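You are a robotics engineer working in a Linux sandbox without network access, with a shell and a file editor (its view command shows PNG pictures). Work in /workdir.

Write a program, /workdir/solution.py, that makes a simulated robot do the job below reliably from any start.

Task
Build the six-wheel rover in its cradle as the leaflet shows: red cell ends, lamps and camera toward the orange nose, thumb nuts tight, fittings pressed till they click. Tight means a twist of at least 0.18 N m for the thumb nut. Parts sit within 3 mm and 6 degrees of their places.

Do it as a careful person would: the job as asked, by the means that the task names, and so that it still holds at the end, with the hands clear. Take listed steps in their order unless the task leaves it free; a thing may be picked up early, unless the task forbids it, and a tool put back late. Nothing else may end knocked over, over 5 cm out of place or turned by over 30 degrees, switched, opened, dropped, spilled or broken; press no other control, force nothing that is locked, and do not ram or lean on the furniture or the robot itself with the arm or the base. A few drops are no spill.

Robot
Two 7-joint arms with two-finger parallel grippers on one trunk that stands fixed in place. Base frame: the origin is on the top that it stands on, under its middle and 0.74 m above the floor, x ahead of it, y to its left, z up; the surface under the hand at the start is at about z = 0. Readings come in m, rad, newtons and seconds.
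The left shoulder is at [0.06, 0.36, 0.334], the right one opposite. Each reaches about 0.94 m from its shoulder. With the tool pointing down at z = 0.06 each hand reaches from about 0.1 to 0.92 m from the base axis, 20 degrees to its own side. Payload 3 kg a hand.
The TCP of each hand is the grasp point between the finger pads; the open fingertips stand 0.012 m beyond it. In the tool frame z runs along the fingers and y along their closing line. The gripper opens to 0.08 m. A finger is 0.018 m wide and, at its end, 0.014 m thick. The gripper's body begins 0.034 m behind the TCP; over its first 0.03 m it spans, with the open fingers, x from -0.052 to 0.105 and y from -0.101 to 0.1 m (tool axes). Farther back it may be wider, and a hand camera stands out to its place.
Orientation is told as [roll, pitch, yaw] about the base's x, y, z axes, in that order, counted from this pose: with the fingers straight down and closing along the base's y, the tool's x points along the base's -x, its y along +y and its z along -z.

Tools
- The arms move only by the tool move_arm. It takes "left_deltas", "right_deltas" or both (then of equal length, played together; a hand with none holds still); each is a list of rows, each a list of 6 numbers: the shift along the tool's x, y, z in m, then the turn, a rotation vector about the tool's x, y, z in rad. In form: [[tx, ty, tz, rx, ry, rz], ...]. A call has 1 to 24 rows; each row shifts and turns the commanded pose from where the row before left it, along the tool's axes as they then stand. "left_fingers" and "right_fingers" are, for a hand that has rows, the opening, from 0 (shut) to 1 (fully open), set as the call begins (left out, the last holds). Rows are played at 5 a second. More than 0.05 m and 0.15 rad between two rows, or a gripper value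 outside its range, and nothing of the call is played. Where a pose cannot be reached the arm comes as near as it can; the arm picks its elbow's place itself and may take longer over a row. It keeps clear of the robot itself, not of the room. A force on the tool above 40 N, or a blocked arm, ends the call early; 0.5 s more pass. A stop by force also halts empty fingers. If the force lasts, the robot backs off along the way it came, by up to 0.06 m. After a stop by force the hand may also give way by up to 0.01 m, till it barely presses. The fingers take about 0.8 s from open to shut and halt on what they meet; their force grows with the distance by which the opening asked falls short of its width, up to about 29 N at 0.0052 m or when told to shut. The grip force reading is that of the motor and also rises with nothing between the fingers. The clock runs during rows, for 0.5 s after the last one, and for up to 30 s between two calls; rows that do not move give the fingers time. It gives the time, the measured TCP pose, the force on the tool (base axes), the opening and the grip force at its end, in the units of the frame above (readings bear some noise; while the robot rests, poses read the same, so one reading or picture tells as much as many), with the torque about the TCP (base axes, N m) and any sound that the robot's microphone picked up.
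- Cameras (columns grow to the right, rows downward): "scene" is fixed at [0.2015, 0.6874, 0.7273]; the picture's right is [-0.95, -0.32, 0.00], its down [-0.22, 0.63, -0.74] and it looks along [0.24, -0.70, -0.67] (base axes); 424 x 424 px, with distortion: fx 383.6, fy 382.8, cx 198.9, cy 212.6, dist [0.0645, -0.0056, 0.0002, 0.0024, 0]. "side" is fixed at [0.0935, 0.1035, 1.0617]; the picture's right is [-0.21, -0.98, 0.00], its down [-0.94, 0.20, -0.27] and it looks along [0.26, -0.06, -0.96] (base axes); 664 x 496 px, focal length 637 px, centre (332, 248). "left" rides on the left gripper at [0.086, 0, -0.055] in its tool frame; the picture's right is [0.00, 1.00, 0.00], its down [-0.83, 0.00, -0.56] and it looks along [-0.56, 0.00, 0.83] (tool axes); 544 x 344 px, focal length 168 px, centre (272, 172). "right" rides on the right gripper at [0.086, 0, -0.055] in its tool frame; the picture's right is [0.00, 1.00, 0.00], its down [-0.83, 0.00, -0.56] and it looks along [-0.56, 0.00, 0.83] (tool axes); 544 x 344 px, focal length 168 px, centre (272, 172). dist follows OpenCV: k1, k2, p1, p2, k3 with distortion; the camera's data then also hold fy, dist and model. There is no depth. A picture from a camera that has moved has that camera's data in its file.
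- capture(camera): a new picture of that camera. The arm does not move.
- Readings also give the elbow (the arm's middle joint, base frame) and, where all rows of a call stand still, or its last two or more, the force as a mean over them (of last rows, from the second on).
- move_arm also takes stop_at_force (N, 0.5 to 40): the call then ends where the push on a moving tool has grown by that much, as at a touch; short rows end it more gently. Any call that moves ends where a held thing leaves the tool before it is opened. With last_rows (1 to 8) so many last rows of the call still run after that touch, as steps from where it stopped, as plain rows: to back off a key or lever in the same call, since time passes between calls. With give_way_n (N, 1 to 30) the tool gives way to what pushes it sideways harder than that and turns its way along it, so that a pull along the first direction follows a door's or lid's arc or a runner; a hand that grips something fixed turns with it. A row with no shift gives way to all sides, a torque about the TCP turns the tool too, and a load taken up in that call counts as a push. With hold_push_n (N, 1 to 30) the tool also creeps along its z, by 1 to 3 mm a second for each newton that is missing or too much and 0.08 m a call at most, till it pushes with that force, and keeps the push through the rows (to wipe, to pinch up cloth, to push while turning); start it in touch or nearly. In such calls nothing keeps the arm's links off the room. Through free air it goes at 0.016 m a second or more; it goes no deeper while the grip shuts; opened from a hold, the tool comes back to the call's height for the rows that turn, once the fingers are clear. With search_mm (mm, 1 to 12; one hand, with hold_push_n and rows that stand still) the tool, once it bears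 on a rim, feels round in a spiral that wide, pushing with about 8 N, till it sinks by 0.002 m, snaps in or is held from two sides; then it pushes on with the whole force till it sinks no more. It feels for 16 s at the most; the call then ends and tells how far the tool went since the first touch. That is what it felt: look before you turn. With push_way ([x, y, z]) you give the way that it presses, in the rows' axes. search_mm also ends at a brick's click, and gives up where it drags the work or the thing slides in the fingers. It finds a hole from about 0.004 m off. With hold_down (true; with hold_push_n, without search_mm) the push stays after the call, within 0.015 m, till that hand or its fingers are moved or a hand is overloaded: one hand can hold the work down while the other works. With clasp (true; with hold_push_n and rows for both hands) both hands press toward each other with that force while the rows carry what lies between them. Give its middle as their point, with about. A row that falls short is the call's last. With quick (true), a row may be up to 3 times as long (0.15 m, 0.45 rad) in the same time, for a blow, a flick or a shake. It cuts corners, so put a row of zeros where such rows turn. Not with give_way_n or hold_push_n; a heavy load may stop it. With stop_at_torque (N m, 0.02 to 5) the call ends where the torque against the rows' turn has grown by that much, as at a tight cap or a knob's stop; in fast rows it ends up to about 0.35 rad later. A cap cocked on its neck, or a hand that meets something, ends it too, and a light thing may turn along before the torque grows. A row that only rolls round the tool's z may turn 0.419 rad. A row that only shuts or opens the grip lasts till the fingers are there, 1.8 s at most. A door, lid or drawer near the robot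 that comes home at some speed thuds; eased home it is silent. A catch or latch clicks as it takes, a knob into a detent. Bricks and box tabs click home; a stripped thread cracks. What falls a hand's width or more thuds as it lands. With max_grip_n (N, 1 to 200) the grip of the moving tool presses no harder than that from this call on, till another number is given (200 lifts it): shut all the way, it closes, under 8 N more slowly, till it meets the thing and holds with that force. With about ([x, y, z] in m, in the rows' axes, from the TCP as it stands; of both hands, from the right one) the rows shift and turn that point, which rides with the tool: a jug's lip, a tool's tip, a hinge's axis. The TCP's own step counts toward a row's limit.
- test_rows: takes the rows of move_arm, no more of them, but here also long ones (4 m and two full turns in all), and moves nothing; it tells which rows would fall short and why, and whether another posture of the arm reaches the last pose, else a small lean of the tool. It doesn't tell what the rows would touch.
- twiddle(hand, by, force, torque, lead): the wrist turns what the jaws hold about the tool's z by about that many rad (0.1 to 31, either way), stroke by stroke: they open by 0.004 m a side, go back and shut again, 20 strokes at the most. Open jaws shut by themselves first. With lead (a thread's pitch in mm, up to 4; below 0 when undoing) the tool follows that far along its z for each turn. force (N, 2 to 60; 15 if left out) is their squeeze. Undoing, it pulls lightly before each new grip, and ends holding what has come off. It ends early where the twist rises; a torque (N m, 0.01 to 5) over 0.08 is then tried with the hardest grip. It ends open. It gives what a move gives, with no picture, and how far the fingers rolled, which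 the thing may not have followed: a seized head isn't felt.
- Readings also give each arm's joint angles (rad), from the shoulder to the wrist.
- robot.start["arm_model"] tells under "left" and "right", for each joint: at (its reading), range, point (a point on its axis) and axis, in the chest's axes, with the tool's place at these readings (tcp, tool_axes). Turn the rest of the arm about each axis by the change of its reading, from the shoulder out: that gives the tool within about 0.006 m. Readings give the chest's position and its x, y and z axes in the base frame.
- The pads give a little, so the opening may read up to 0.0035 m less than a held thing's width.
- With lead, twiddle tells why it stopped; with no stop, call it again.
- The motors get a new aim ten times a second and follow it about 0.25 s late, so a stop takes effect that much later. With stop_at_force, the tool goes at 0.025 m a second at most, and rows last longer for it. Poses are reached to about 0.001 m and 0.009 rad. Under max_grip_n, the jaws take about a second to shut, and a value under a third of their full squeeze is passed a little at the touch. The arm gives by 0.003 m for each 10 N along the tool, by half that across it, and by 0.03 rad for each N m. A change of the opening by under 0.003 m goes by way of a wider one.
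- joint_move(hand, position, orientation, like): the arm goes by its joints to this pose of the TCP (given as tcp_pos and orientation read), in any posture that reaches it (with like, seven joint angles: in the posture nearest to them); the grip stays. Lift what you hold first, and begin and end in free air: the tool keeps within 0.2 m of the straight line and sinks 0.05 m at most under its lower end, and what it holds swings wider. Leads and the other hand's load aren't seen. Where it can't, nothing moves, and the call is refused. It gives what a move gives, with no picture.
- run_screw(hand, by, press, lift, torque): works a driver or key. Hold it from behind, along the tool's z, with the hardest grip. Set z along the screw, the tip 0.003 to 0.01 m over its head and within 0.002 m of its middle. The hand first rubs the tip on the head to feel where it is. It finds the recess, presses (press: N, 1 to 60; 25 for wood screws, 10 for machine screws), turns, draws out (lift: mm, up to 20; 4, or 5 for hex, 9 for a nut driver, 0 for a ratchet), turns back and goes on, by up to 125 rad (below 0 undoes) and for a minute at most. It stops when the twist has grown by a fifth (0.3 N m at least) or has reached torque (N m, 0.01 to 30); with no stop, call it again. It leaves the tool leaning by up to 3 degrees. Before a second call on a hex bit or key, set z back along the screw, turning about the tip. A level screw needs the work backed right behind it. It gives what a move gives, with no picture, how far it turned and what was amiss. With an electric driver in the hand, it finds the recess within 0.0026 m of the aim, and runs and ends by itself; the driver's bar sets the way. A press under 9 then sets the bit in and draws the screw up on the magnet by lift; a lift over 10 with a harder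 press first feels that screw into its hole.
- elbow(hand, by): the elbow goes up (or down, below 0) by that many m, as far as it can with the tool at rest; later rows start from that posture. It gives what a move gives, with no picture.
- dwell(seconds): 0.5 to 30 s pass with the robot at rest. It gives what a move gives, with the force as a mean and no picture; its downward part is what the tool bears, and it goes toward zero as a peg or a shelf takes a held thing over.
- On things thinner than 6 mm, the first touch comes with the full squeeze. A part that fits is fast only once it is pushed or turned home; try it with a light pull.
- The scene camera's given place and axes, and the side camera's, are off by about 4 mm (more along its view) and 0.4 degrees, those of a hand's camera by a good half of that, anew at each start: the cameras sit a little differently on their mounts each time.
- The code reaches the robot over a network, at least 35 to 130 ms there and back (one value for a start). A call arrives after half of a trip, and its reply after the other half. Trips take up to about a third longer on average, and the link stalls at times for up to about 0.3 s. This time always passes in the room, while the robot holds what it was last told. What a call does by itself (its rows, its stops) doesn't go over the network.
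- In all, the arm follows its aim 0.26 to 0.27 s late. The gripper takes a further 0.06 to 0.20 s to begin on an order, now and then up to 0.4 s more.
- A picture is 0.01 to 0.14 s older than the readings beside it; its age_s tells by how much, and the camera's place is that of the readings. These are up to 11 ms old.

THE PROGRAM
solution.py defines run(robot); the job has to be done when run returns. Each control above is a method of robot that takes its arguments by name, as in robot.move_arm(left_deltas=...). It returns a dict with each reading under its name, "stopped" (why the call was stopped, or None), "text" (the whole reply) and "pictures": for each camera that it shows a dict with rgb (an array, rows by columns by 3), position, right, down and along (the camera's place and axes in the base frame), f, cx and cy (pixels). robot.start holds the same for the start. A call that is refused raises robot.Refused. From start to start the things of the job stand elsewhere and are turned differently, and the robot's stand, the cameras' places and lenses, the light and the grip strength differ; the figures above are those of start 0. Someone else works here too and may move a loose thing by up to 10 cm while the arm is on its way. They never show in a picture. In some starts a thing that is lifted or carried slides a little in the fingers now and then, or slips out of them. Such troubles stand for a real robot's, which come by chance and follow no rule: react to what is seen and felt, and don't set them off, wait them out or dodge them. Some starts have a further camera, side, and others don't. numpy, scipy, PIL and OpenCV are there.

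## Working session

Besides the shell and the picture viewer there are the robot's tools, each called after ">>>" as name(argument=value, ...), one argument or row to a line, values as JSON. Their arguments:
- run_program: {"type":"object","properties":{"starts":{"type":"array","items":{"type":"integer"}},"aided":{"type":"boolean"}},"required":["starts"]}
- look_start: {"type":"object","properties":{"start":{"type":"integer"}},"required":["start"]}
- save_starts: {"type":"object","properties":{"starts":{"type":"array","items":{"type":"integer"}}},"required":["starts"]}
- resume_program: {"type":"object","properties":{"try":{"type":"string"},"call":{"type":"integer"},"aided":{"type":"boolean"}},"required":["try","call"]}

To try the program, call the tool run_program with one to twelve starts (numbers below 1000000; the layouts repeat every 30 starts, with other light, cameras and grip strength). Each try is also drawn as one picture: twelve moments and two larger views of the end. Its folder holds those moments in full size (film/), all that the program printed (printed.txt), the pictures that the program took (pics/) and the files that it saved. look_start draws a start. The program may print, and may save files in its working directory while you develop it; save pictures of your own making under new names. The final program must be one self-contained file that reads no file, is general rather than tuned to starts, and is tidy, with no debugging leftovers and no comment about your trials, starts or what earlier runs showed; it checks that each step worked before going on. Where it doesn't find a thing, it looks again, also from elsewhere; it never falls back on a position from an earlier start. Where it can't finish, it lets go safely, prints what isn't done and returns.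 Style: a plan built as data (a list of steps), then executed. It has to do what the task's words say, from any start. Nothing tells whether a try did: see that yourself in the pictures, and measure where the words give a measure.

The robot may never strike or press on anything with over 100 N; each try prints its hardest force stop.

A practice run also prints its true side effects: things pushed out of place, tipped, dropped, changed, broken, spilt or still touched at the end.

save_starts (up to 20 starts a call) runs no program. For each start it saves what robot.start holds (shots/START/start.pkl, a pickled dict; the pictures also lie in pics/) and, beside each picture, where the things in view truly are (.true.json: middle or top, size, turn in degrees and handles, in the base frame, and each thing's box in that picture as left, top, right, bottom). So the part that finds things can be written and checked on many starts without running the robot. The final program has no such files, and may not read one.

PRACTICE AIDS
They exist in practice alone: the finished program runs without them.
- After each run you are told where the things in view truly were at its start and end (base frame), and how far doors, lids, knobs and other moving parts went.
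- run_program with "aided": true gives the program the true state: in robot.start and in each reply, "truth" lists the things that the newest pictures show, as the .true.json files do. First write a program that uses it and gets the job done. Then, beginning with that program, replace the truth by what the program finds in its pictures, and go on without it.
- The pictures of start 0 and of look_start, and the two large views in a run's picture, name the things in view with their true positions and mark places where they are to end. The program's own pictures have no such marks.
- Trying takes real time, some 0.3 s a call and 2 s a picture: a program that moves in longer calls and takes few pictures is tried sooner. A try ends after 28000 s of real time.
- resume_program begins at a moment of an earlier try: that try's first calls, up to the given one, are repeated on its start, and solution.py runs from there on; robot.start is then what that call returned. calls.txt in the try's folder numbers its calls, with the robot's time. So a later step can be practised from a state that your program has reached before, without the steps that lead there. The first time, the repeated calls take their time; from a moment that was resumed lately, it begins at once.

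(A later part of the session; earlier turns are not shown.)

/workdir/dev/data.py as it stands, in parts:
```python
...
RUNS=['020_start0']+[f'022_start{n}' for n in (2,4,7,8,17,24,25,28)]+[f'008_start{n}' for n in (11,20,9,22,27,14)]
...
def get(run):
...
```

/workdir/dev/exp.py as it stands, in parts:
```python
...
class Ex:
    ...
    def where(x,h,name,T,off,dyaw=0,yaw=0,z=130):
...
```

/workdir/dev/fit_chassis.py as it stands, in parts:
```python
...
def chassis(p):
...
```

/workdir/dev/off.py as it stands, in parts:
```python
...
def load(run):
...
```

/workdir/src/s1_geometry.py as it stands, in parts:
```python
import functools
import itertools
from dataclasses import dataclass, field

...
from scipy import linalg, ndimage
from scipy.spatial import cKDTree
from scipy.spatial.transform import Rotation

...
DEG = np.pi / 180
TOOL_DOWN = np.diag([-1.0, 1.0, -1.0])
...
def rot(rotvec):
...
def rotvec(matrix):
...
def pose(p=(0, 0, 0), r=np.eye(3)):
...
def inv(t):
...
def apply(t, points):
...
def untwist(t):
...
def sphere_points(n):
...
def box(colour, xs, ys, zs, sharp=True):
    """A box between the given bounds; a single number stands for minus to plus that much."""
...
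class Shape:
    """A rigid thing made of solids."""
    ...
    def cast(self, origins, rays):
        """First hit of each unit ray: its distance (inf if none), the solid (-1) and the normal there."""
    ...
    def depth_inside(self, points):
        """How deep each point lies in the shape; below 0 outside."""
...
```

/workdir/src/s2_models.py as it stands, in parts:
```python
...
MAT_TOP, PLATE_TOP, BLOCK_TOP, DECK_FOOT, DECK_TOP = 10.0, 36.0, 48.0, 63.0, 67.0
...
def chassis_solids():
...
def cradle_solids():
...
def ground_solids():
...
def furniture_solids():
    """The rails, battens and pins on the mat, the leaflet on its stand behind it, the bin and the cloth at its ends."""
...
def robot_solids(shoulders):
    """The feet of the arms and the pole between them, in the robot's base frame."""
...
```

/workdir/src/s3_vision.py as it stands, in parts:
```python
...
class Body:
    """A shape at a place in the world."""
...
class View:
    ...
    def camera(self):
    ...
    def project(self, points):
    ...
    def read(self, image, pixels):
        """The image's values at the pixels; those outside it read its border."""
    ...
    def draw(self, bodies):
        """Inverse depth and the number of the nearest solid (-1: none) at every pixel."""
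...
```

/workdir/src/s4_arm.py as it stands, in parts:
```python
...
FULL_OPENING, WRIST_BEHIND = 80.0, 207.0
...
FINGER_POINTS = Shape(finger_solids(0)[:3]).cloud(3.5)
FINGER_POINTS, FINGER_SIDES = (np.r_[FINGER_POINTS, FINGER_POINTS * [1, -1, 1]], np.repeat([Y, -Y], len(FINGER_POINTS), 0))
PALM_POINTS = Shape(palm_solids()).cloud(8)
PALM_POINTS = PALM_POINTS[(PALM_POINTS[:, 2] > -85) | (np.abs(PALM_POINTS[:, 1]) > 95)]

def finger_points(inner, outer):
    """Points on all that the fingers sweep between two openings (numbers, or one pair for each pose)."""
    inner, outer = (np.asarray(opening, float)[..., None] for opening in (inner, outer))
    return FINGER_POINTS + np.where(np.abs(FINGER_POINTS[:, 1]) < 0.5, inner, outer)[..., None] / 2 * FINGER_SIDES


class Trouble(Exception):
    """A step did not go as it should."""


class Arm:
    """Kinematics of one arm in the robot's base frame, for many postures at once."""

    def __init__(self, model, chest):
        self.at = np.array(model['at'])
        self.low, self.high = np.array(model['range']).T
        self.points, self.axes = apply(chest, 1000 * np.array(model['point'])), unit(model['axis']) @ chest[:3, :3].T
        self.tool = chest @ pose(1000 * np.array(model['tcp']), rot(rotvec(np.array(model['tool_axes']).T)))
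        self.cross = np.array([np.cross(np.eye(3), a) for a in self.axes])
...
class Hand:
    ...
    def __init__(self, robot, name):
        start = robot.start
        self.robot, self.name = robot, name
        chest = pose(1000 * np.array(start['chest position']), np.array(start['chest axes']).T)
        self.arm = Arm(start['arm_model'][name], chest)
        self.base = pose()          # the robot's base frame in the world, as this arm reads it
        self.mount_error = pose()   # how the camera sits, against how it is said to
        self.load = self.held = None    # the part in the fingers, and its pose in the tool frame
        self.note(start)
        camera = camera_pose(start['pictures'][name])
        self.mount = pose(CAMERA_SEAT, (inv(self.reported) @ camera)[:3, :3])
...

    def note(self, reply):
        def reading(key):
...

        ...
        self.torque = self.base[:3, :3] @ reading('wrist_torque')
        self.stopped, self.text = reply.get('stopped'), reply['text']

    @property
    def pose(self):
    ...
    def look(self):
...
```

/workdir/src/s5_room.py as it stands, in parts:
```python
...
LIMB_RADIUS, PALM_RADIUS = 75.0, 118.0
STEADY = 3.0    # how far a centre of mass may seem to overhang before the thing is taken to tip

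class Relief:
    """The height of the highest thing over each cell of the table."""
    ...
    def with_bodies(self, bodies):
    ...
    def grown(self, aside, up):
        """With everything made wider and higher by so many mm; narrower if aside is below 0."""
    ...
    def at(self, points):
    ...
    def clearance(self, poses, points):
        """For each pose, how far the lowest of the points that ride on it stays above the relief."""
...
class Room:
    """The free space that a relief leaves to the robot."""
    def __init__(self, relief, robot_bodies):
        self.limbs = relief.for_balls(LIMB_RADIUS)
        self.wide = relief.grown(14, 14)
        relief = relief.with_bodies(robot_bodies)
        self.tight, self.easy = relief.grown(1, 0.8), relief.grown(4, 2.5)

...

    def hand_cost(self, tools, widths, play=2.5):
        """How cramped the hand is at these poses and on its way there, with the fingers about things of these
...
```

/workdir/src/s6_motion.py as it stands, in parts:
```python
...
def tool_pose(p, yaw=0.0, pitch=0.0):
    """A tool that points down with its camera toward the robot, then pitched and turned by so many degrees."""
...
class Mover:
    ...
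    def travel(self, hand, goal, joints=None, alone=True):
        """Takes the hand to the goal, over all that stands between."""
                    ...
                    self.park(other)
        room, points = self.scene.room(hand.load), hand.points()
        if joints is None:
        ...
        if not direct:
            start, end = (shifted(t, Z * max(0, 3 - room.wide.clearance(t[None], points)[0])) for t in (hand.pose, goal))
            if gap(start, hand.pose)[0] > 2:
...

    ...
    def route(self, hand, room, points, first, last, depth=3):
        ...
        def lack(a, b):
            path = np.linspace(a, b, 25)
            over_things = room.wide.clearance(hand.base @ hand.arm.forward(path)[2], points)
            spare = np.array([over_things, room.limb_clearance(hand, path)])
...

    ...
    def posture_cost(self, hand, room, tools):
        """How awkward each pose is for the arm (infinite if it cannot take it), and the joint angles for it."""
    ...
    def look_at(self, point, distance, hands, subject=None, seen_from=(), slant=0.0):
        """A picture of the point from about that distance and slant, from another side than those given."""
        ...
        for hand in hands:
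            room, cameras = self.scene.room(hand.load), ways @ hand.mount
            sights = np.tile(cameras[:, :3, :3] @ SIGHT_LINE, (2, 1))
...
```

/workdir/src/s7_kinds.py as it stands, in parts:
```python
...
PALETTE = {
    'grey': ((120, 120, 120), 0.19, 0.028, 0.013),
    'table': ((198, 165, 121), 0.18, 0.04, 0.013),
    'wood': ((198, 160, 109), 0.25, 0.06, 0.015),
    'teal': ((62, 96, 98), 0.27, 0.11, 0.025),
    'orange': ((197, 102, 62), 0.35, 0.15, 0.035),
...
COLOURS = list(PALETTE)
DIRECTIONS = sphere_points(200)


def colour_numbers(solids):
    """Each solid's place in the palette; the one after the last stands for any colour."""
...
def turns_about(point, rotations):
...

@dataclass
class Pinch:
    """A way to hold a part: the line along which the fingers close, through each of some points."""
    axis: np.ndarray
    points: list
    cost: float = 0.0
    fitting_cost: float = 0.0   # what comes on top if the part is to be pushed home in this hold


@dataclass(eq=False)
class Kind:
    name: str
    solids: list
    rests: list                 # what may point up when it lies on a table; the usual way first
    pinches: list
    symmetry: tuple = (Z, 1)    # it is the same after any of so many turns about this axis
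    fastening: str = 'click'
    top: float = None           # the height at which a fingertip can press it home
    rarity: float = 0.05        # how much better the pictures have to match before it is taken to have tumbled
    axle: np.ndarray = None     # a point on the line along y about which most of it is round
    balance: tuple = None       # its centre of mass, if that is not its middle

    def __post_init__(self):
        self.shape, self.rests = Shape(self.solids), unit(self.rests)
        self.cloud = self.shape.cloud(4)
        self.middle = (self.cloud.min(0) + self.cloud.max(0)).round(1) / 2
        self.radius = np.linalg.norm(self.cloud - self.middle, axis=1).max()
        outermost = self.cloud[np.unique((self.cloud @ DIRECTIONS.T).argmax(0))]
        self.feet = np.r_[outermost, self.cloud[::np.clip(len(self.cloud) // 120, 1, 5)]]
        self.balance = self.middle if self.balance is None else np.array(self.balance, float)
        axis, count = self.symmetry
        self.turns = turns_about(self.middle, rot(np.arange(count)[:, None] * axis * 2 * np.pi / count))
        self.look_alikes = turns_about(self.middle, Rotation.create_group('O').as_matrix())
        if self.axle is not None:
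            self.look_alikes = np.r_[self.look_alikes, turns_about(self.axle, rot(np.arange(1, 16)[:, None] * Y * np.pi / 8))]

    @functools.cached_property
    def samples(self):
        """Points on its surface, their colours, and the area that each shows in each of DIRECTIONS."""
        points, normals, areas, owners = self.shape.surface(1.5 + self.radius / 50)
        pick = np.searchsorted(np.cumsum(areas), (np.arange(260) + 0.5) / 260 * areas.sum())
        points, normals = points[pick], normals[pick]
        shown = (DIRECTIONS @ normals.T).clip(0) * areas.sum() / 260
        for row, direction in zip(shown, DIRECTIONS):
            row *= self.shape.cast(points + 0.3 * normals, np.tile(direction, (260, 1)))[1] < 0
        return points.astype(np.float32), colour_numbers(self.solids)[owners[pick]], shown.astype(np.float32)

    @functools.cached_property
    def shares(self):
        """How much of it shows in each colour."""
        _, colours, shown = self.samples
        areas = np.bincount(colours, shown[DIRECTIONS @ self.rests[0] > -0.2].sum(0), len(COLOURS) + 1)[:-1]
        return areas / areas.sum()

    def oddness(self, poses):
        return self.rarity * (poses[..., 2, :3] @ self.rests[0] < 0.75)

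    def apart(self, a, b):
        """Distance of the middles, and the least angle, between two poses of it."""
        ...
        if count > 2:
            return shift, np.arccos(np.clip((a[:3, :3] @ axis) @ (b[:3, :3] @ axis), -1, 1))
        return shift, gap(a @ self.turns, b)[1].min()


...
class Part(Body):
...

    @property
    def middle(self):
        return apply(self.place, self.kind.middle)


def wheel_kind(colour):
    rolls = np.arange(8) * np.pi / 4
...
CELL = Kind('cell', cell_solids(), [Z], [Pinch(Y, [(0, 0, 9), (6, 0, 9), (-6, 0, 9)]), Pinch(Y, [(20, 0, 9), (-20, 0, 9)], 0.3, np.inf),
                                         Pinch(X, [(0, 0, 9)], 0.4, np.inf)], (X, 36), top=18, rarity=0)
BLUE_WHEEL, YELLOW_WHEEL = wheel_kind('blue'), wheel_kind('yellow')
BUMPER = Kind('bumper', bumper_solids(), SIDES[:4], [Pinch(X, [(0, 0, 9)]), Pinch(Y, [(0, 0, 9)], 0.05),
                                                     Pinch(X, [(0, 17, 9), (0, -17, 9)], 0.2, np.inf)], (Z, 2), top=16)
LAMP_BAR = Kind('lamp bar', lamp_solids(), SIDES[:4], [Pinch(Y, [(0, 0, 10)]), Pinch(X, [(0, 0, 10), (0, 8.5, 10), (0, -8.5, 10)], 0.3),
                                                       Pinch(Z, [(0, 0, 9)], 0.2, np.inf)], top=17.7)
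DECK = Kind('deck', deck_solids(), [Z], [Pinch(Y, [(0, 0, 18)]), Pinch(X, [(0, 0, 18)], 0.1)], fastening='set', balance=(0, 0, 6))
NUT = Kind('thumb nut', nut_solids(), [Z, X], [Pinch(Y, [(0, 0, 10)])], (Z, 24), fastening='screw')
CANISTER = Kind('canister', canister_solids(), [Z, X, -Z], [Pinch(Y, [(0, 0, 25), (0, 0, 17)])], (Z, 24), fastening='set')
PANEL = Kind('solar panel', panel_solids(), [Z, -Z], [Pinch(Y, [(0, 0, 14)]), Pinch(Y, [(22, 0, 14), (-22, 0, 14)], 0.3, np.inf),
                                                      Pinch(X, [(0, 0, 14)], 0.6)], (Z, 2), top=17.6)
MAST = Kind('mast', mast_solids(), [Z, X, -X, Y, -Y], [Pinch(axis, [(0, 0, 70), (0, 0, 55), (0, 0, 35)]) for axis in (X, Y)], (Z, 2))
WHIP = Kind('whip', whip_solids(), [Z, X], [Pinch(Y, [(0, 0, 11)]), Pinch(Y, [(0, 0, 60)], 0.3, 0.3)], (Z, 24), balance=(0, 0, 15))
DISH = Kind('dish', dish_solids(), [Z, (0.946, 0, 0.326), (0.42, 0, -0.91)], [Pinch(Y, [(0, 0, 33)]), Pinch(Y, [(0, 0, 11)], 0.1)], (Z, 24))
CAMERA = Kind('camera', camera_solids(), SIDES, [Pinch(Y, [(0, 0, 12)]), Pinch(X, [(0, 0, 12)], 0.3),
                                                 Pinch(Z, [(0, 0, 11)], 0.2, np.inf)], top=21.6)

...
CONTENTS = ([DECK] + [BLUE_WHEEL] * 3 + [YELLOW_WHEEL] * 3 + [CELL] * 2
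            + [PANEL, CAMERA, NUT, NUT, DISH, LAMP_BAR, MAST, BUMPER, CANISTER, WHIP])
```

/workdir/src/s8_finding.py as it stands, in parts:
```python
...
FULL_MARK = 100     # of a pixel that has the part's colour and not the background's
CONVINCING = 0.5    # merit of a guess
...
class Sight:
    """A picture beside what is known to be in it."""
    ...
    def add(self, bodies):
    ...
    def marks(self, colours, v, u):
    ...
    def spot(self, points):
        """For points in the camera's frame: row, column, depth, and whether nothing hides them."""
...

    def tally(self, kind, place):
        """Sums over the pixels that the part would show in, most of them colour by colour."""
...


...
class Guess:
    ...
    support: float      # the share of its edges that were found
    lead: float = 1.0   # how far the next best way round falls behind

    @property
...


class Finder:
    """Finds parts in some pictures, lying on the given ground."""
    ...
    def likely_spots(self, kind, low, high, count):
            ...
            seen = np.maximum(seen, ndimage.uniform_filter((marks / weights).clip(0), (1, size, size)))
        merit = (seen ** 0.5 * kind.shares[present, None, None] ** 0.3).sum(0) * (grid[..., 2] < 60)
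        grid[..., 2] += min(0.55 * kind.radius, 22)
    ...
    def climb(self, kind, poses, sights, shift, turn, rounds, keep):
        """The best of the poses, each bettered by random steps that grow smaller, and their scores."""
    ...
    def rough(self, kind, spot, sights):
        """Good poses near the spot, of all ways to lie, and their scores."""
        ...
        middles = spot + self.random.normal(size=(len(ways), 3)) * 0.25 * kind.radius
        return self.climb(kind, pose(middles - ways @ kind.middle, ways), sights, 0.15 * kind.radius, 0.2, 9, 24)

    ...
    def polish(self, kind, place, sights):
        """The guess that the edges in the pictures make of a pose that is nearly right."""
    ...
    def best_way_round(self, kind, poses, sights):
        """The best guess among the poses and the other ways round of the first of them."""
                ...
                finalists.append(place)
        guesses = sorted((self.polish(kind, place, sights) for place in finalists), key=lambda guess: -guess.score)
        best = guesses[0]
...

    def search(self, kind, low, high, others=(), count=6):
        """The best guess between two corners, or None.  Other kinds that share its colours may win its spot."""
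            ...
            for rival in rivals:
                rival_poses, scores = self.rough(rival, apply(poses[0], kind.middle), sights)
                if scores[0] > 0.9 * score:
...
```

View /workdir/v/a.png

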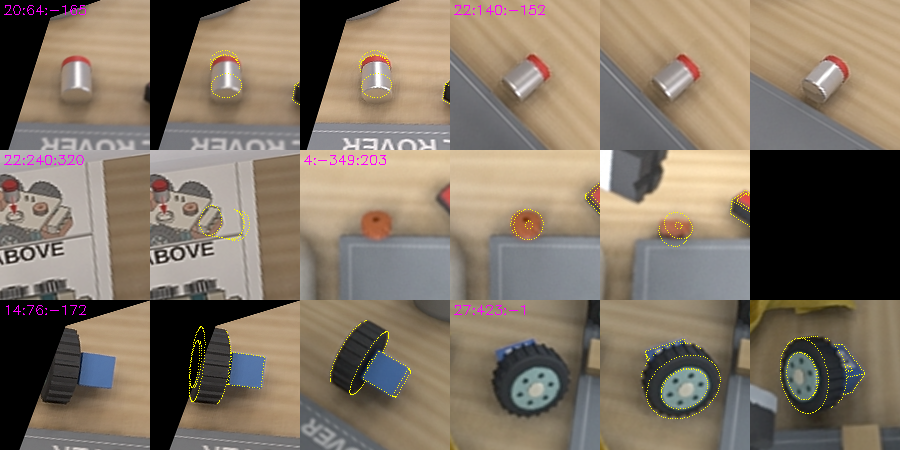

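```bash
cd /workdir; grep -h -B2 -A3 "search_mm\|hold_push" runs/01[5-9]*/log.txt | cut -c1-330 | head -60; grep -h twiddle runs/019*/log.txt | cut -c1-400
```

```text
#23 t=185.3 move_arm left=6 stop_at_force=3 -> [351.1, 178.0, 66.6] F [0.6, 0.8, -2.0] op 17.6 heard: snap | stopped in row 5 (left hand): force
  part [-0.3  0.6  1.6] [ 0.2  0.1 -0.1]
#24 t=186.9 move_arm left=5 hold_push_n=20 push_way=[0.009, -0.002, 1.0] -> [351.2, 177.9, 66.3] F [-6.7, 3.3, 19.7] op 17.6 
  part [-0.3  0.7  1.3] [ 0.3  0.3 -0.2] tq [ 0.07  0.   -0.06]
#25 pic 9 left
#26 t=189.0 move_arm left=3 f=0.325 -> [351.1, 179.4, 66.2] F [-1.4, 6.6, 5.0] op 25.2 
--
#85 t=275.8 move_arm right=4 stop_at_force=15 -> [385.7, 49.5, 56.2] F [0.3, -0.7, 1.4] op 33.7 heard: snap | stopped in row 4 (right hand): force
  part [ 0.6 -0.   0.9] [-0.1 -0.   0.1]
#86 t=277.4 move_arm right=5 hold_push_n=20 push_way=[0.017, -0.005, 1.0] -> [385.8, 49.6, 56.2] F [-6.7, -7.7, 19.8] op 33.7 
  part [0.5 0.1 0.9] [-0.1 -0.2  0.1] tq [-0.12 -0.1  -0.04]
#87 pic 26 right
#88 t=279.3 move_arm right=3 f=0.525 -> [385.7, 49.5, 56.2] F [0.0, 0.3, 0.2] op 41.6 
--
#107 t=297.9 move_arm right=6 stop_at_force=4 -> [353.2, -79.9, 75.9] F [0.5, -0.6, 0.4] op 55.7 stopped in row 3 (right hand): force
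  part [2.4 2.9 8.6] [-0.3  0.2  0.1]
#108 t=303.1 move_arm right=5 hold_push_n=20 push_way=[-0.026, -0.009, 1.0] search_mm=5 -> [350.2, -77.4, 67.6] F [-0.8, -1.0, 1.7] op 55.7 the right tool went since the first touch: [-0.003, 0.002, -0.0082] | heard: snap | stopped in row 5 (right hand): it sank and bears again, or is held from two sides; the commanded pose is n
  part [-0.3  0.1  0.3] [0.5 0.6 0.2] tq [-0.   -0.01 -0.  ]
#109 pic 34 right
#110 t=304.8 move_arm right=3 f=0.8 -> [350.2, -77.4, 67.6] F [-0.2, 0.5, 0.3] op 63.5 
--
#130 t=323.7 move_arm right=1 stop_at_force=6 -> [349.5, 49.3, 76.5] F [-0.1, 0.3, -0.3] op 0.0 
  part [ 0.2 -0.2 -7.8] [-0.2 -0.4 -0.3]
#131 t=325.3 move_arm right=5 hold_push_n=10 push_way=[-0.007, 0.015, 1.0] -> [349.9, 49.8, 70.0] F [0.2, -0.3, 5.8] op 0.0 
  part [ -0.3   0.2 -14.3] [-0.1 -0.2 -0.2] tq [-0.01 -0.01  0.01]
#132 pic 42 right
#133 t=327.4 move_arm right=3 f=0.4 -> [345.4, 50.1, 70.6] F [-11.8, -2.1, 5.1] op 30.5 
--
#17 t=323.7 move_arm right=3 stop_at_force=6 -> [349.2, 50.5, 83.1] F [-0.3, 0.8, 2.3] op 23.8 stopped in row 3 (right hand): force
  part [-0.7 -0.6  0.3] [ 0.  -0.   0.1]
#18 t=325.3 move_arm right=5 hold_push_n=10 push_way=[0.0, 0.0, 1.0] -> [349.3, 50.6, 83.1] F [-0.7, -1.0, 10.2] op 23.8 
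  part [-0.8 -0.5  0.3] [0.  0.1 0.1] tq [-0.05 -0.05 -0.03]
#19 pic 6 right
#20 t=328.3 move_arm right=3 f=0.4 -> [349.2, 50.6, 83.0] F [0.3, 0.5, 0.7] op 32.1 
--
#16 t=356.3 move_arm left=13 stop_at_force=3 -> [354.6, 152.8, 93.2] F [-0.8, 0.3, 0.1] op 23.8 stopped in row 9 (left hand): force
  part [ 3.7  8.1 12.8] [ 0.2  1.3 -1. ]
#17 t=357.9 move_arm left=5 hold_push_n=5 push_way=[-0.011, -0.025, 1.0] -> [354.9, 152.7, 93.1] F [-1.6, 1.2, 6.6] op 23.7 
  part [ 4.   8.  12.7] [ 0.2  1.3 -1. ] tq [-0.05 -0.05  0.05]
#18 pic 6 left
#19 t=381.7 twiddle by=15 torque=0.25 lead=1.5 force=15 -> [357.6, 150.8, 91.0] F [-0.3, -0.2, 0.6] op 14.2 fingers rolled: 5.411 | strokes: 2 | stopped: the grip shut on nothing
--
#49 t=490.1 move_arm right=3 stop_at_force=20 -> [322.5, -9.5, 96.8] F [1.1, 0.2, 1.5] op 23.4 stopped in row 3 (right hand): force
  part [ 0.3 -0.4  0.3] [ 0.3 -0.3  0.3]
#50 t=491.6 move_arm right=5 hold_push_n=20 push_way=[-0.017, -0.005, 1.0] -> [322.9, -9.3, 96.1] F [-1.4, -3.0, 19.5] op 23.4 
  part [-0.4 -0.7 -0.4] [0.  0.1 0.2] tq [-0.01 -0.07  0.03]
#51 pic 16 right
#52 t=494.0 move_arm right=3 f=0.412 -> [322.9, -9.4, 96.3] F [0.3, 0.4, 0.0] op 32.4 
--
#71 t=513.6 move_arm right=6 stop_at_force=3 -> [378.4, -12.1, 139.4] F [0.9, -0.2, 0.6] op 11.3 heard: snap | stopped in row 6 (right hand): force
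  part [-0.3 -0.1  0. ] [-0.5 -0.4  0.2]
#72 t=515.2 move_arm right=5 hold_push_n=20 push_way=[0.004, -0.009, 1.0] -> [378.5, -11.6, 139.1] F [-3.4, -2.0, 19.8] op 11.3 
  part [-0.7  0.3 -0.3] [-0.2 -0.4  0.2] tq [ 0.03 -0.2   0.01]
#73 pic 24 right
#74 t=517.4 move_arm right=3 f=0.325 -> [378.4, -11.7, 139.1] F [0.8, -0.6, 0.4] op 26.4 
--
#93 t=537.3 move_arm right=6 stop_at_force=3 -> [378.1, -11.4, 169.0] F [-0.2, -0.6, 1.4] op 41.4 heard: snap | stopped in row 5 (right hand): force
  part [-0.3  0.1  1.9] [-0.  -0.1 -0. ]
#94 t=539.0 move_arm right=5 hold_push_n=20 push_way=[-0.01, 0.002, 1.0] -> [378.5, -10.8, 168.8] F [-2.8, -5.0, 19.8] op 41.4 
  part [-1.   0.5  1.7] [-0.  0. -0.] tq [-0.28 -0.25  0.02]
#1 t=517.7 twiddle by=10 torque=0.25 lead=1.25 force=30 -> [349.2, 145.7, 82.7] F [0.2, -0.5, 0.1] op 38.1 fingers rolled: 7.941 | strokes: 5 | stopped: the twist at the wrist rose to the torque asked for
#3 t=530.1 twiddle by=10 torque=0.25 lead=1.25 force=30 -> [349.1, 145.6, 82.5] F [0.2, -0.6, 0.6] op 38.1 fingers rolled: 0.017 | strokes: 2 | stopped: the twist at the wrist rose to the torque asked for
```

```bash
cd /workdir/runs; for n in 5 10 26 29; do echo == $n; grep -v "pic \|^view\|^reach" 022_start$n/log.txt | tail -3 | cut -c1-260; tail -2 022_start$n/printed.txt | cut -c1-250; done; python3 -c "
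import pickle;s=pickle.load(open('/workdir/shots/0/start.pkl','rb'));print(s['arm_model']['left']['range'],s['arm_model']['right']['range'])"
```

```text
== 5
#1 t=0.8 move_arm left=1 -> [609.4, 177.8, 379.5] F [0.4, 0.3, -0.1] op 79.8 
#2 t=1.8 move_arm right=2 -> [558.5, -352.3, 380.9] F [1.0, 0.4, 0.0] op 80.0 
#3 t=4.4 joint_move  -> [199.5, -660.1, 380.0] F [0.1, 0.6, -1.1] op 80.0 
    raise Trouble(f'there is no free way for the {hand.name} hand')
s4_arm.Trouble: there is no free way for the left hand
== 10
#1 t=0.8 move_arm left=1 -> [647.5, 259.5, 380.5] F [-0.3, 0.2, -1.1] op 80.0 
#2 t=1.9 move_arm right=2 -> [510.9, -148.0, 378.8] F [0.8, -0.6, 0.5] op 80.1 
#3 t=5.2 joint_move  -> [199.9, -659.9, 380.3] F [0.0, 0.5, 0.1] op 80.1 
    raise Trouble(f'there is no free way for the {hand.name} hand')
s4_arm.Trouble: there is no free way for the left hand
== 26
#1 t=1.0 move_arm left=2 -> [633.0, 273.8, 379.9] F [0.6, 0.2, -0.9] op 80.2 
#2 t=2.2 move_arm right=2 -> [535.1, -202.9, 379.8] F [-0.2, 0.2, 0.3] op 80.1 
#3 t=5.3 joint_move  -> [199.5, -659.8, 380.2] F [0.8, -0.7, 0.4] op 80.1 
    raise Trouble(f'there is no free way for the {hand.name} hand')
s4_arm.Trouble: there is no free way for the left hand
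== 29
#1 t=1.0 move_arm left=2 -> [611.7, 12.1, 382.0] F [0.3, 0.1, -0.1] op 80.1 
#2 t=1.9 move_arm right=2 -> [542.7, -440.2, 381.4] F [0.1, 0.6, -0.7] op 79.8 
#3 t=4.3 joint_move  -> [199.4, -659.5, 380.4] F [0.1, -0.7, 0.0] op 79.8 
    raise Trouble(f'there is no free way for the {hand.name} hand')
s4_arm.Trouble: there is no free way for the left hand
[[-2.86234, 2.86234], [-1.72788, 1.72788], [-2.86234, 2.86234], [0.10472, 3.03687], [-2.86234, 2.86234], [-0.57596, 3.12414], [-3.64774, 2.07694]] [[-2.86234, 2.86234], [-1.72788, 1.72788], [-2.86234, 2.86234], [0.10472, 3.03687], [-2.86234, 2.86234], [-0.57596, 3.12414], [-3.64774, 2.07694]]
```

```bash
cd /workdir/src; export OMP_NUM_THREADS=1 OPENBLAS_NUM_THREADS=1; python3 - <<'E'
s=open('s7_kinds.py').read()
s=s.replace("""    balance: tuple = None       # its centre of mass, if that is not its middle
""","""    balance: tuple = None       # its centre of mass, if that is not its middle
    reversible: bool = False    # either end may be up
""")
s=s.replace("""        self.look_alikes = turns_about(""","""        if self.reversible:
            self.turns = np.r_[self.turns, self.turns @ turns_about(self.middle, rot(np.pi * X))]
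        self.look_alikes = turns_about(""")
s=s.replace("""    def oddness(self, poses):""","""    @functools.cached_property
    def marker(self):
        \"\"\"The middle of what shows in a colour of its own.\"\"\"
        points, colours, _ = self.samples
        return points[colours < len(COLOURS)].mean(0)

    @functools.cached_property
    def flips(self):
        \"\"\"Turns after which it has much the same outline, though it is not the same.\"\"\"
        found = [pose()]
        for turn in self.look_alikes[:24]:
            alike = np.mean(self.shape.depth_inside(apply(turn, self.cloud)) > -2) > 0.9
            if alike and all(self.apart(other, turn)[1] > 0.5 for other in found):
                found.append(turn)
        return found[1:]

    def oddness(self, poses):""")
s=s.replace("""            return shift, np.arccos(np.clip((a[:3, :3] @ axis) @ (b[:3, :3] @ axis), -1, 1))""","""            cos = (a[:3, :3] @ axis) @ (b[:3, :3] @ axis)
            return shift, np.arccos(np.clip(abs(cos) if self.reversible else cos, -1, 1))""")
s=s.replace("[Pinch(Y, [(0, 0, 10)])], (Z, 24), fastening='screw')","[Pinch(Y, [(0, 0, 7), (0, 0, 11.3)])], (Z, 24), fastening='screw', reversible=True)")
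s=s.replace("(X, 36), top=18","(X, 24), top=18")
s+='''

@dataclass
class Step:
    """A part of this kind goes to its seat on the chassis, or on a part that is built in before it."""
    leaflet: int
    kind: Kind
    at: tuple
    on: Kind = None
    turn: float = 0.0

    @property
    def seat(self):
        return pose(self.at, rot(Z * self.turn * DEG))

    def __str__(self):
        return f'step {self.leaflet}, {self.kind.name} at x = {self.at[0]:.0f} mm'


PLAN = [
    Step(2, CELL, (40, 0, PLATE_TOP + 4)),
    Step(2, CELL, (-40, 0, PLATE_TOP + 4)),
    *(Step(3, BLUE_WHEEL, (x, 36, PLATE_TOP)) for x in (70, -70, 0)),
    *(Step(4, YELLOW_WHEEL, (x, -36, PLATE_TOP), turn=180) for x in (70, -70, 0)),
    Step(5, BUMPER, (-128, 0, BLOCK_TOP)),
    Step(5, LAMP_BAR, (128, 0, BLOCK_TOP)),
    Step(6, DECK, (0, 0, DECK_FOOT)),
    Step(7, NUT, (96, 0, 4), on=DECK),
    Step(7, NUT, (-96, 0, 4), on=DECK),
    Step(8, CANISTER, (60, -27, 4), on=DECK),
    Step(8, PANEL, (0, 0, 25.7), on=DECK),
    Step(9, DISH, (-63.5, 27, 4), on=DECK),
    Step(9, WHIP, (-64, -30, 4), on=DECK),
    Step(9, MAST, (62, 28, 4), on=DECK),
    Step(10, CAMERA, (0, 0, 81), on=MAST),
]
'''
open('s7_kinds.py','w').write(s)

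s=open('s8_finding.py').read()
s=s.replace("self.climb(kind, pose(middles - ways @ kind.middle, ways)","self.climb(kind, pose(middles - ways @ kind.marker, ways)")
s=s.replace("self.rough(rival, apply(poses[0], kind.middle), sights)","self.rough(rival, apply(poses[0], kind.marker), sights)")
s=s.replace("    lead: float = 1.0   # how far the next best way round falls behind\n","    lead: float = 0.0   # by how many pixels it beats the same outline the other way round\n")
old=s[s.index("        guesses = sorted((self.polish(kind, place, sights) for place in finalists)"):s.index("    def search(self")]
new='''        best = max((self.polish(kind, place, sights) for place in finalists), key=lambda guess: guess.score)
        for last in (False, True):
            leads = [sum(sight.favours(kind, best.place, best.place @ flip) for sight in sights) for flip in kind.flips]
            best.lead = min(leads, default=np.inf)
            if best.lead >= 0 or last:
                return best
            best = self.polish(kind, best.place @ kind.flips[np.argmin(leads)], sights)

'''
s=s.replace(old,new)
s=s.replace('''    def tally(self, kind, place):''','''    def favours(self, kind, a, b):
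        """The marks for pose a less those for pose b, over the pixels in which the two differ."""
        (near_a, in_a), (near_b, in_b) = (self.view.draw([Body(kind.shape, place)]) for place in (a, b))
        colours = np.r_[colour_numbers(kind.solids), len(COLOURS) + 1]
        differ = cv2.erode((colours[in_a] != colours[in_b]).view(np.uint8), np.ones((2, 2), np.uint8)) > 0
        differ &= self.view.free & (self.cover < np.maximum(near_a, near_b))
        for_a, for_b = (self.marks(colours[index[differ & (index >= 0)]], *np.nonzero(differ & (index >= 0))).sum()
                        for index in (in_a, in_b))
        return for_a - for_b

    def belies(self, part):
        """Whether the part should show plainly, and other colours show in its place."""
        points, colours, shown = part.kind.samples
        seen_from = self.to_camera @ part.place
        v, u, depth, visible = self.spot(apply(seen_from, points))
        areas = shown[(DIRECTIONS @ (inv(seen_from)[:3, 3] - part.kind.middle)).argmax()] * (colours < len(COLOURS))
        pixels = areas * visible * (self.view.focal / depth.clip(20)) ** 2
        plain = pixels.sum() > 70 and (areas * visible).sum() > 0.6 * areas.sum()
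        return plain and np.average(self.view.misfits[colours, v, u].clip(0, FULL_MARK), weights=pixels) > 0.7 * FULL_MARK

    def tally(self, kind, place):''')
s=s.replace("* (grid[..., 2] < 60)","* (grid[..., 2] < 100)")
open('s8_finding.py','w').write(s)

s=open('s5_room.py').read()
s=s.replace("""        self.wide = relief.grown(14, 14)
""","""        self.wide = relief.grown(14, 14)
        self.aloft = Relief(self.wide.heights.clip(CRUISING_HEIGHT))
""").replace("STEADY = 3.0 ","CRUISING_HEIGHT = 75.0\nSTEADY = 3.0 ")
old=s[s.index("    def hand_cost"):]
new='''    def hand_cost(self, tools, widths, play=LEAST_PLAY):
        """How cramped the hand is at these poses and on its way there, with the fingers about things of these
        widths; infinite where it would touch something."""
        def fingers(relief, chosen, back=0, every=1):
            return relief.clearance(tools[chosen] @ pose(-back * Z), finger_points(widths[chosen], widths[chosen] + 2 * play, every))

        cost = np.full(len(tools), np.inf)
        for left in np.array_split(np.arange(len(tools)), len(tools) // 400 + 1):
            for back, every in ((0, 11), (0, 1), (22, 3), (45, 3)):
                left = left[fingers(self.tight, left, back, every) > 0]
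                left = left[self.easy.clearance(tools[left] @ pose(-back * Z), PALM_POINTS[::every]) > 0]
            cost[left] = (0.3 * (-fingers(self.easy, left) / 6).clip(0, 1)
                          + 0.3 * (-self.wide.clearance(tools[left], PALM_POINTS) / 20).clip(0, 1))
        return cost

    def play(self, tool, width):
        """How far each finger may stand off a thing of this width."""
        for play in (9, 7, 5.5, 4):
            points = finger_points(width, min(width + 2 * play + 3, FULL_OPENING))
            if self.tight.clearance(tool @ pose(-np.outer((0, 11, 22, 45), Z)), points).min() > 0:
                return play
        return LEAST_PLAY
'''
s=s.replace(old,new).replace("CRUISING_HEIGHT = 75.0\n","CRUISING_HEIGHT, LEAST_PLAY = 75.0, 2.5\n")
open('s5_room.py','w').write(s)

s=open('s4_arm.py').read()
old=s[s.index("def finger_points"):s.index("class Trouble")]
new='''def finger_points(inner, outer, every=1):
    """Points on all that the fingers sweep between two openings (numbers, or one pair for each pose)."""
    inner, outer = (np.asarray(opening, float)[..., None] for opening in (inner, outer))
    points = FINGER_POINTS[::every]
    return points + np.where(np.abs(points[:, 1]) < 0.5, inner, outer)[..., None] / 2 * FINGER_SIDES[::every]


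'''
s=s.replace(old,new)
s=s.replace("""        self.stopped, self.text = reply.get('stopped'), reply['text']
""","""        self.stopped, self.text = reply.get('stopped'), reply['text']
        self.clicks += 'snap' in self.text or 'click' in self.text
""").replace("""        self.note(start)
""","""        self.clicks = 0
        self.note(start)
""")
open('s4_arm.py','w').write(s)

s=open('s6_motion.py').read()
s=s.replace("3 - room.wide.clearance(t[None], points)[0]","3 - room.aloft.clearance(t[None], points)[0]").replace("over_things = room.wide.clearance","over_things = room.aloft.clearance")
s=s.replace("room, points = self.scene.room(hand.load), hand.points()","room, points = self.scene.room(), hand.points()")
s=s.replace("room, cameras = self.scene.room(hand.load), ways @ hand.mount","room, cameras = self.scene.room(), ways @ hand.mount")
open('s6_motion.py','w').write(s)
E
cat > s9_scene.py <<'E'
from s8_finding import *  # SECTION

# ======================================================================================
# What is where.
# ======================================================================================

WORK_AREA, WHOLE_TABLE = ((-460, -300), (460, 340)), ((-560, -380), (560, 400))
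ACCEPTABLE, SURE_LEAD = 0.3, 12     # merit of a guess, and its lead
SURVEY_POINTS = np.array([(110, -170, 10), (350, -130, 10), (350, 60, 10), (320, 225, 10), (130, 130, 10)], float)


class Scene:
    """All that is known to be on the table."""

    def __init__(self, hands):
        self.hands, self.parts, self.missing = hands, [], list(CONTENTS)
        self.furniture = Body(Shape(ground_solids() + furniture_solids() + cradle_solids()), pose())
        self.chassis = Body(Shape(chassis_solids()), pose())
        self.robot_shape = Shape(robot_solids([hand.arm.points[0] for hand in hands]))
        self.unseen = [Body(Shape([box('unseen', 470, 330, (0, 100))]), pose())]
        self.bare, self.rooms = Relief().with_bodies([self.furniture, self.chassis]), {}

    @property
    def robot(self):
        return Body(self.robot_shape, self.hands[0].base)

    def lying(self, without=None):
        """The parts that are in no hand."""
        return [p for p in self.parts if p is not without and all(p is not hand.load for hand in self.hands)]

    def loose(self):
        return [p for p in self.lying() if not p.built]

    def room(self, without=None):
        bodies = self.lying(without) + self.unseen
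        key = b''.join(body.place.tobytes() for body in bodies + [self.robot])
        room = self.rooms.pop(key, None) or Room(self.bare.with_bodies(bodies), [self.robot])
        self.rooms = dict(list(self.rooms.items())[-1:] + [(key, room)])
        return room

    def ground(self, without=None):
        return self.bare.with_bodies(self.lying(without)).grown(-1, 0)

    def sight(self, view, without=None):
        fixed = [body for body in (self.furniture, self.chassis, self.robot) if body is not without]
        return Sight(view, fixed + self.lying(without))

    def lose(self, part):
        self.parts.remove(part)
        self.missing = sorted(self.missing + [part.kind], key=CONTENTS.index)

    def find_missing(self, views, low, high):
        """Searches the pictures for all that is missing, between two corners."""
        sights, wanted = [self.sight(view) for view in views], list(self.missing)
        while wanted:
            guess = Finder(sights, self.ground()).search(wanted[0], low, high, self.missing)
            if guess is None or guess.merit < ACCEPTABLE:
                wanted = [kind for kind in wanted if kind is not wanted[0]]
                continue
            self.parts.append(Part(guess.kind.shape, guess.place, guess.kind))
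            self.missing.remove(guess.kind)
            if guess.kind in wanted:
                wanted.remove(guess.kind)
            for sight in sights:
                sight.add(self.parts[-1:])


def cradle_in(view, shape):
    """The pose at which the shape best matches a picture from high above, and how well it does (-1 to 1)."""
    def grid(xs, ys, z):
        return np.stack(np.meshgrid(np.arange(*xs, 3.0), np.arange(*ys, 3.0), [z]), -1)[:, :, 0]

    above, field = grid((-210, 211), (-150, 76), 500), grid((-540, 541), (-540, 541), 30)
    solids = shape.cast(above.reshape(-1, 3), np.tile(-Z, (above[..., 0].size, 1)))[1]
    tones = np.log([rgb for rgb, *_ in PALETTE.values()] + [PALETTE['grey'][0]]).astype(np.float32)
    template = cv2.blur(tones[colour_numbers(shape.solids)[solids]].reshape(above.shape), (3, 3))
    logs = np.log(view.rgb + np.float32(4))
    logs[~view.free] = plain = np.median(logs[view.free], 0)

    def match(yaw):
        pixels = view.project(field @ rot(Z * yaw * DEG).T)[0].astype(np.float32)
        flat = cv2.remap(logs, pixels[..., 0], pixels[..., 1], cv2.INTER_LINEAR, borderValue=plain.tolist())
        flat += np.random.default_rng(0).normal(0, 0.02, flat.shape).astype(np.float32)
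        _, likeness, _, (u, v) = cv2.minMaxLoc(cv2.matchTemplate(flat, template, cv2.TM_CCOEFF_NORMED))
        return likeness, yaw, (field[v, u] - above[0, 0]) * (1, 1, 0)

    _, yaw, _ = max(map(match, range(0, 360, 6)), key=lambda found: found[0])
    likeness, yaw, origin = max(map(match, yaw + np.arange(-4, 5)), key=lambda found: found[0])
    return pose(r=rot(Z * yaw * DEG)) @ pose(origin), likeness


class Lookout:
    """Takes the hands' cameras round and keeps the scene up to date."""

    def __init__(self, mover, scene):
        self.mover, self.scene, self.hands = mover, scene, scene.hands

    def empty_hands(self):
        return [hand for hand in self.hands if hand.load is None]

    def overview(self, hand, aside=50, ahead=400):
        side = np.sign(hand.arm.points[0, 1])
        self.mover.travel(hand, hand.base @ pose((ahead, aside * side, 300), rot(Y * 0.5) @ TOOL_DOWN))
        return hand.look()

    def find_cradle(self):
        """Makes the cradle the origin of the world."""
        shape = Shape(self.scene.furniture.shape.solids + self.scene.chassis.shape.solids)
        for hand, aside, ahead in ((hand, *at) for at in ((50, 400), (250, 450), (120, 480)) for hand in self.hands):
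            cradle, likeness = cradle_in(self.overview(hand, aside, ahead), shape)
            if likeness > 0.55:
                for each in self.hands:
                    each.base = inv(cradle) @ each.base
                return
        raise Trouble('the cradle with the chassis is not to be seen')

    def calibrate(self, hand):
        """Measures the camera's seat against the chassis, and returns the pictures taken for that."""
        end, views = np.sign(hand.base[0, :3] @ hand.arm.points[0]), [self.overview(hand)]
        tools = np.array([tool_pose((30 * end, 30, 140), 0, 43), tool_pose((20, 0, 135), -83, 6),
                          tool_pose((-40 * end, 20, 135), 0, -6), tool_pose((-20, 0, 135), 83, 6)])
        for tool, cost, joints in zip(tools, *self.mover.posture_cost(hand, self.scene.room(), tools)):
            with noting_trouble():
                if np.isfinite(cost):
                    self.mover.travel(hand, tool, joints)
                    views.append(hand.look())
                else:
                    views.append(self.mover.look_at(PLATE_TOP * Z, 200, [hand], seen_from=[v.eye for v in views], slant=30))
        if calibrate(hand, views, Shape(chassis_solids() + cradle_solids())) < 0.4:
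            raise Trouble(f'the {hand.name} camera does not show the chassis where it should')
        return views

    def sweep(self, hand, shift=(0, 0, 0), slant=0):
        """Pictures of the hand's half of the table."""
        end, views = np.sign(hand.base[0, :3] @ hand.arm.points[0]), []
        for point in (SURVEY_POINTS + shift) * (end, 1, 1):
            with noting_trouble():
                views.append(self.mover.look_at(point, 250, [hand], slant=slant))
        return views

    def survey(self):
        self.find_cradle()
        views = [view for hand in self.hands for view in self.calibrate(hand) + self.sweep(hand)]
        self.scene.find_missing(views, *WORK_AREA)
        if self.scene.missing:
            self.search_table(1)
        self.scene.unseen = []

    def search_table(self, rounds=3):
        """Looks all over the table, each time from elsewhere, till nothing is missing."""
        for shift, slant in (((-30, 40, 0), 20), ((50, -50, 0), 0), ((-90, -60, 0), 35))[:rounds]:
            views = []
            for hand in sorted(self.empty_hands(), key=lambda hand: hand in self.mover.parked):
                views += self.sweep(hand, shift, slant)
                self.review(views)
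                self.scene.find_missing(views, *WHOLE_TABLE)
                if not self.scene.missing:
                    return

    def review(self, views):
        """Takes the loose parts that the pictures belie for missing, and returns where they were."""
        sights = [self.scene.sight(view) for view in views]
        gone = [part for part in self.scene.loose() if any(sight.belies(part) for sight in sights)]
        for part in gone:
            self.scene.lose(part)
        return [part.middle for part in gone]

    def search_round(self, point):
        """Looks for what is missing near the point, and then all over the table."""
        views, point = [], point * (1, 1, 0) + 20 * Z
        for slant in (0, 30, 40, 40):
            with noting_trouble():
                views.append(self.mover.look_at(point, 250, self.empty_hands(), seen_from=[v.eye for v in views], slant=slant))
            if len(views) > 1:
                self.review(views[-2:])
                self.scene.find_missing(views, point[:2] - 170, point[:2] + 170)
            if not self.scene.missing:
                return
        self.search_table()

    def inspect(self, part):
        """Measures a loose part from near by, from as many sides as it takes.  Returns whether all is where it was."""
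        views, kind = [], part.kind
        for slant in (15, 40, 50, 50, 40):
            views.append(self.mover.look_at(part.middle, 125 + 1.1 * kind.radius, self.empty_hands(), part, [v.eye for v in views], slant))
            gone = self.review(views[-1:])
            if gone:
                self.search_round(np.mean(gone, 0))
                return False
            if len(views) > 1:
                finder = Finder([self.scene.sight(view, part) for view in views], self.scene.ground(part))
                poses = np.r_[[part.place], finder.rough(kind, apply(part.place, kind.marker), finder.sights)[0]]
                guess = finder.best_way_round(kind, poses, finder.sights)
                if guess.merit > ACCEPTABLE:
                    part.place = guess.place
                if guess.merit > CONVINCING - 0.05 * len(views) and guess.lead > SURE_LEAD:
                    break
        if guess.merit > ACCEPTABLE:
            return True
        self.scene.lose(part)
        self.search_round(part.middle)
        return False
E
python3 - <<'E'
s=open('/workdir/src/s4_arm.py').read()
s=s.replace('''class Arm:''','''@contextlib.contextmanager
def noting_trouble():
    """For what the job can do without."""
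    try:
        yield
    except Trouble as trouble:
        print('Going on without that:', trouble)


class Arm:''')
open('/workdir/src/s4_arm.py','w').write(s)
s=open('/workdir/src/s1_geometry.py').read()
s=s.replace("import functools","import contextlib\nimport functools").replace("from dataclasses import dataclass, field","from dataclasses import dataclass").replace("from scipy.spatial import cKDTree\n","")
open('/workdir/src/s1_geometry.py','w').write(s)
s=open('/workdir/src/s3_vision.py').read()
s=s.replace('''    @property
    def tool(self):''','''    @property
    def eye(self):
        return self.camera[:3, 3]

    @property
    def tool(self):''')
open('/workdir/src/s3_vision.py','w').write(s)
E
cd ../dev; cat > t25.py <<'E'
from data import *
from s9_scene import *
for k in dict.fromkeys(CONTENTS): print(k.name,[(rotvec(f[:3,:3])/DEG).round().tolist() for f in k.flips])
sh=Shape(ground_solids()+furniture_solids()+cradle_solids()+chassis_solids())
for run in RUNS[:12]:
    n,H,V=get(run); h=V[0].hand; true=h.base; h.base=inv(pose((300,0,0),rot(-90*DEG*Z))); t=time.time()
    c,l=cradle_in(V[0],sh); x=untwist(inv(c)@h.base@inv(true)); print(run,'%.2f'%l,x[:2],x[5]/DEG,'%.1fs'%(time.time()-t))
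E
python3 t25.py
```

```text
deck [[0.0, 0.0, 180.0]]
blue wheel [[0.0, 180.0, 0.0]]
yellow wheel [[0.0, 180.0, 0.0]]
cell [[0.0, 180.0, 0.0]]
solar panel []
camera [[180.0, 0.0, 0.0]]
thumb nut []
dish []
lamp bar [[180.0, 0.0, 0.0], [127.0, 0.0, -127.0]]
mast []
bumper [[180.0, 0.0, 0.0], [0.0, 90.0, 0.0], [-0.0, -90.0, -0.0]]
canister [[180.0, 0.0, 0.0]]
whip []
020_start0 0.49 [-31.15   1.79] -171.17574437871582 1.4s
022_start2 0.66 [-2.22  2.03] -0.2271277367984761 1.3s
022_start4 0.77 [-1.93 -0.89] -0.2425904567938942 1.3s
022_start7 0.63 [-4.65  1.81] -0.2666347462695599 1.4s
022_start8 0.67 [-0.56 -1.88] 1.1009522486630576 1.4s
022_start17 0.64 [-1.09 -1.26] -0.14119608254809313 1.3s
022_start24 0.65 [-2.26 -0.95] -0.18529463862477194 1.4s
022_start25 0.56 [-2.04  0.14] 0.8459423291604882 1.3s
022_start28 0.49 [ 0.57 -0.94] -0.06429274610096515 1.5s
008_start11 0.53 [0.98 2.05] 0.031076293945991092 1.3s
008_start20 0.53 [ 2.04 -0.27] 0.12836511835692294 1.3s
008_start9 0.49 [1.08 2.25] 0.09123641444552386 1.3s
```

```bash
cd /workdir/src; export OMP_NUM_THREADS=1 OPENBLAS_NUM_THREADS=1; python3 - <<'E'
s=open('s7_kinds.py').read()
s=s.replace("for turn in self.look_alikes[:24]:","for turn in turns_about(self.balance, CUBE_TURNS):").replace("> -2) > 0.9","> -2) > 0.85")
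s=s.replace("turns_about(self.middle, Rotation.create_group('O').as_matrix())","turns_about(self.middle, CUBE_TURNS)")
s=s.replace("DIRECTIONS = sphere_points(200)\n","DIRECTIONS = sphere_points(200)\nCUBE_TURNS = Rotation.create_group('O').as_matrix()\n")
s=s.replace("0.2, np.inf)], top=17.7)","0.2, np.inf)], top=17.7, balance=(0, 0, 8.85))").replace("0.2, np.inf)], top=21.6)","0.2, np.inf)], top=21.6, balance=(0, 0, 10.8))")
open('s7_kinds.py','w').write(s)
s=open('s9_scene.py').read()
s=s.replace("""    tones = np.log([rgb for rgb, *_ in PALETTE.values()] + [PALETTE['grey'][0]]).astype(np.float32)
""","""    hues = np.array([[1, -1, 0], [0, 0.6, -0.6], [0, 0.1, 0]], np.float32).T
    tones = np.log([rgb for rgb, *_ in PALETTE.values()] + [PALETTE['grey'][0]]).astype(np.float32) @ hues
""").replace("""    logs = np.log(view.rgb + np.float32(4))
    logs[~view.free]""","""    logs = np.log(view.rgb + np.float32(12)) @ hues
    logs[~view.free]""").replace("grid((-210, 211), (-150, 76), 500)","grid((-165, 166), (-69, 70), 500)")
open('s9_scene.py','w').write(s)
E
cd ../dev; sed -i 's/RUNS\[:12\]/RUNS/' t25.py; python3 t25.py
```

```text
deck [[0.0, 0.0, 180.0]]
blue wheel [[0.0, 180.0, 0.0]]
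yellow wheel [[0.0, 180.0, 0.0]]
cell [[0.0, 180.0, 0.0]]
solar panel []
camera [[180.0, 0.0, 0.0]]
thumb nut []
dish []
lamp bar [[180.0, 0.0, 0.0]]
mast [[180.0, 0.0, 0.0]]
bumper [[180.0, 0.0, 0.0], [0.0, 90.0, 0.0], [-0.0, -90.0, -0.0]]
canister [[180.0, 0.0, 0.0]]
whip []
020_start0 0.86 [-3.06  1.83] -0.17574437927130784 1.7s
022_start2 0.89 [-2.22  2.03] -0.2271277367984761 1.7s
022_start4 0.88 [-2.79  1.23] 0.7574095432014694 1.6s
022_start7 0.82 [-4.65  1.81] -0.2666347462695599 1.6s
022_start8 0.83 [-1.81 -0.11] -0.8990477513354526 1.8s
022_start17 0.88 [-1.09  1.74] -0.14119608254809313 1.6s
022_start24 0.88 [-2.26  2.05] -0.18529463862477194 1.9s
022_start25 0.83 [-5.04  0.14] 0.8459423291604882 1.8s
022_start28 0.84 [-2.43  2.06] -0.06429274610096515 2.0s
008_start11 0.85 [ 1.87 -0.08] -0.9689237060509814 1.7s
008_start20 0.88 [2.04 2.73] 0.12836511835692294 1.9s
008_start9 0.85 [ 1.08 -0.75] 0.09123641444552386 1.9s
008_start22 0.84 [-0.98  2.06] 0.1453105038914892 2.0s
008_start27 0.87 [-2.33  1.32] -0.8651708850836385 2.0s
008_start14 0.82 [1.79 1.74] 0.06834726557943309 1.9s
```

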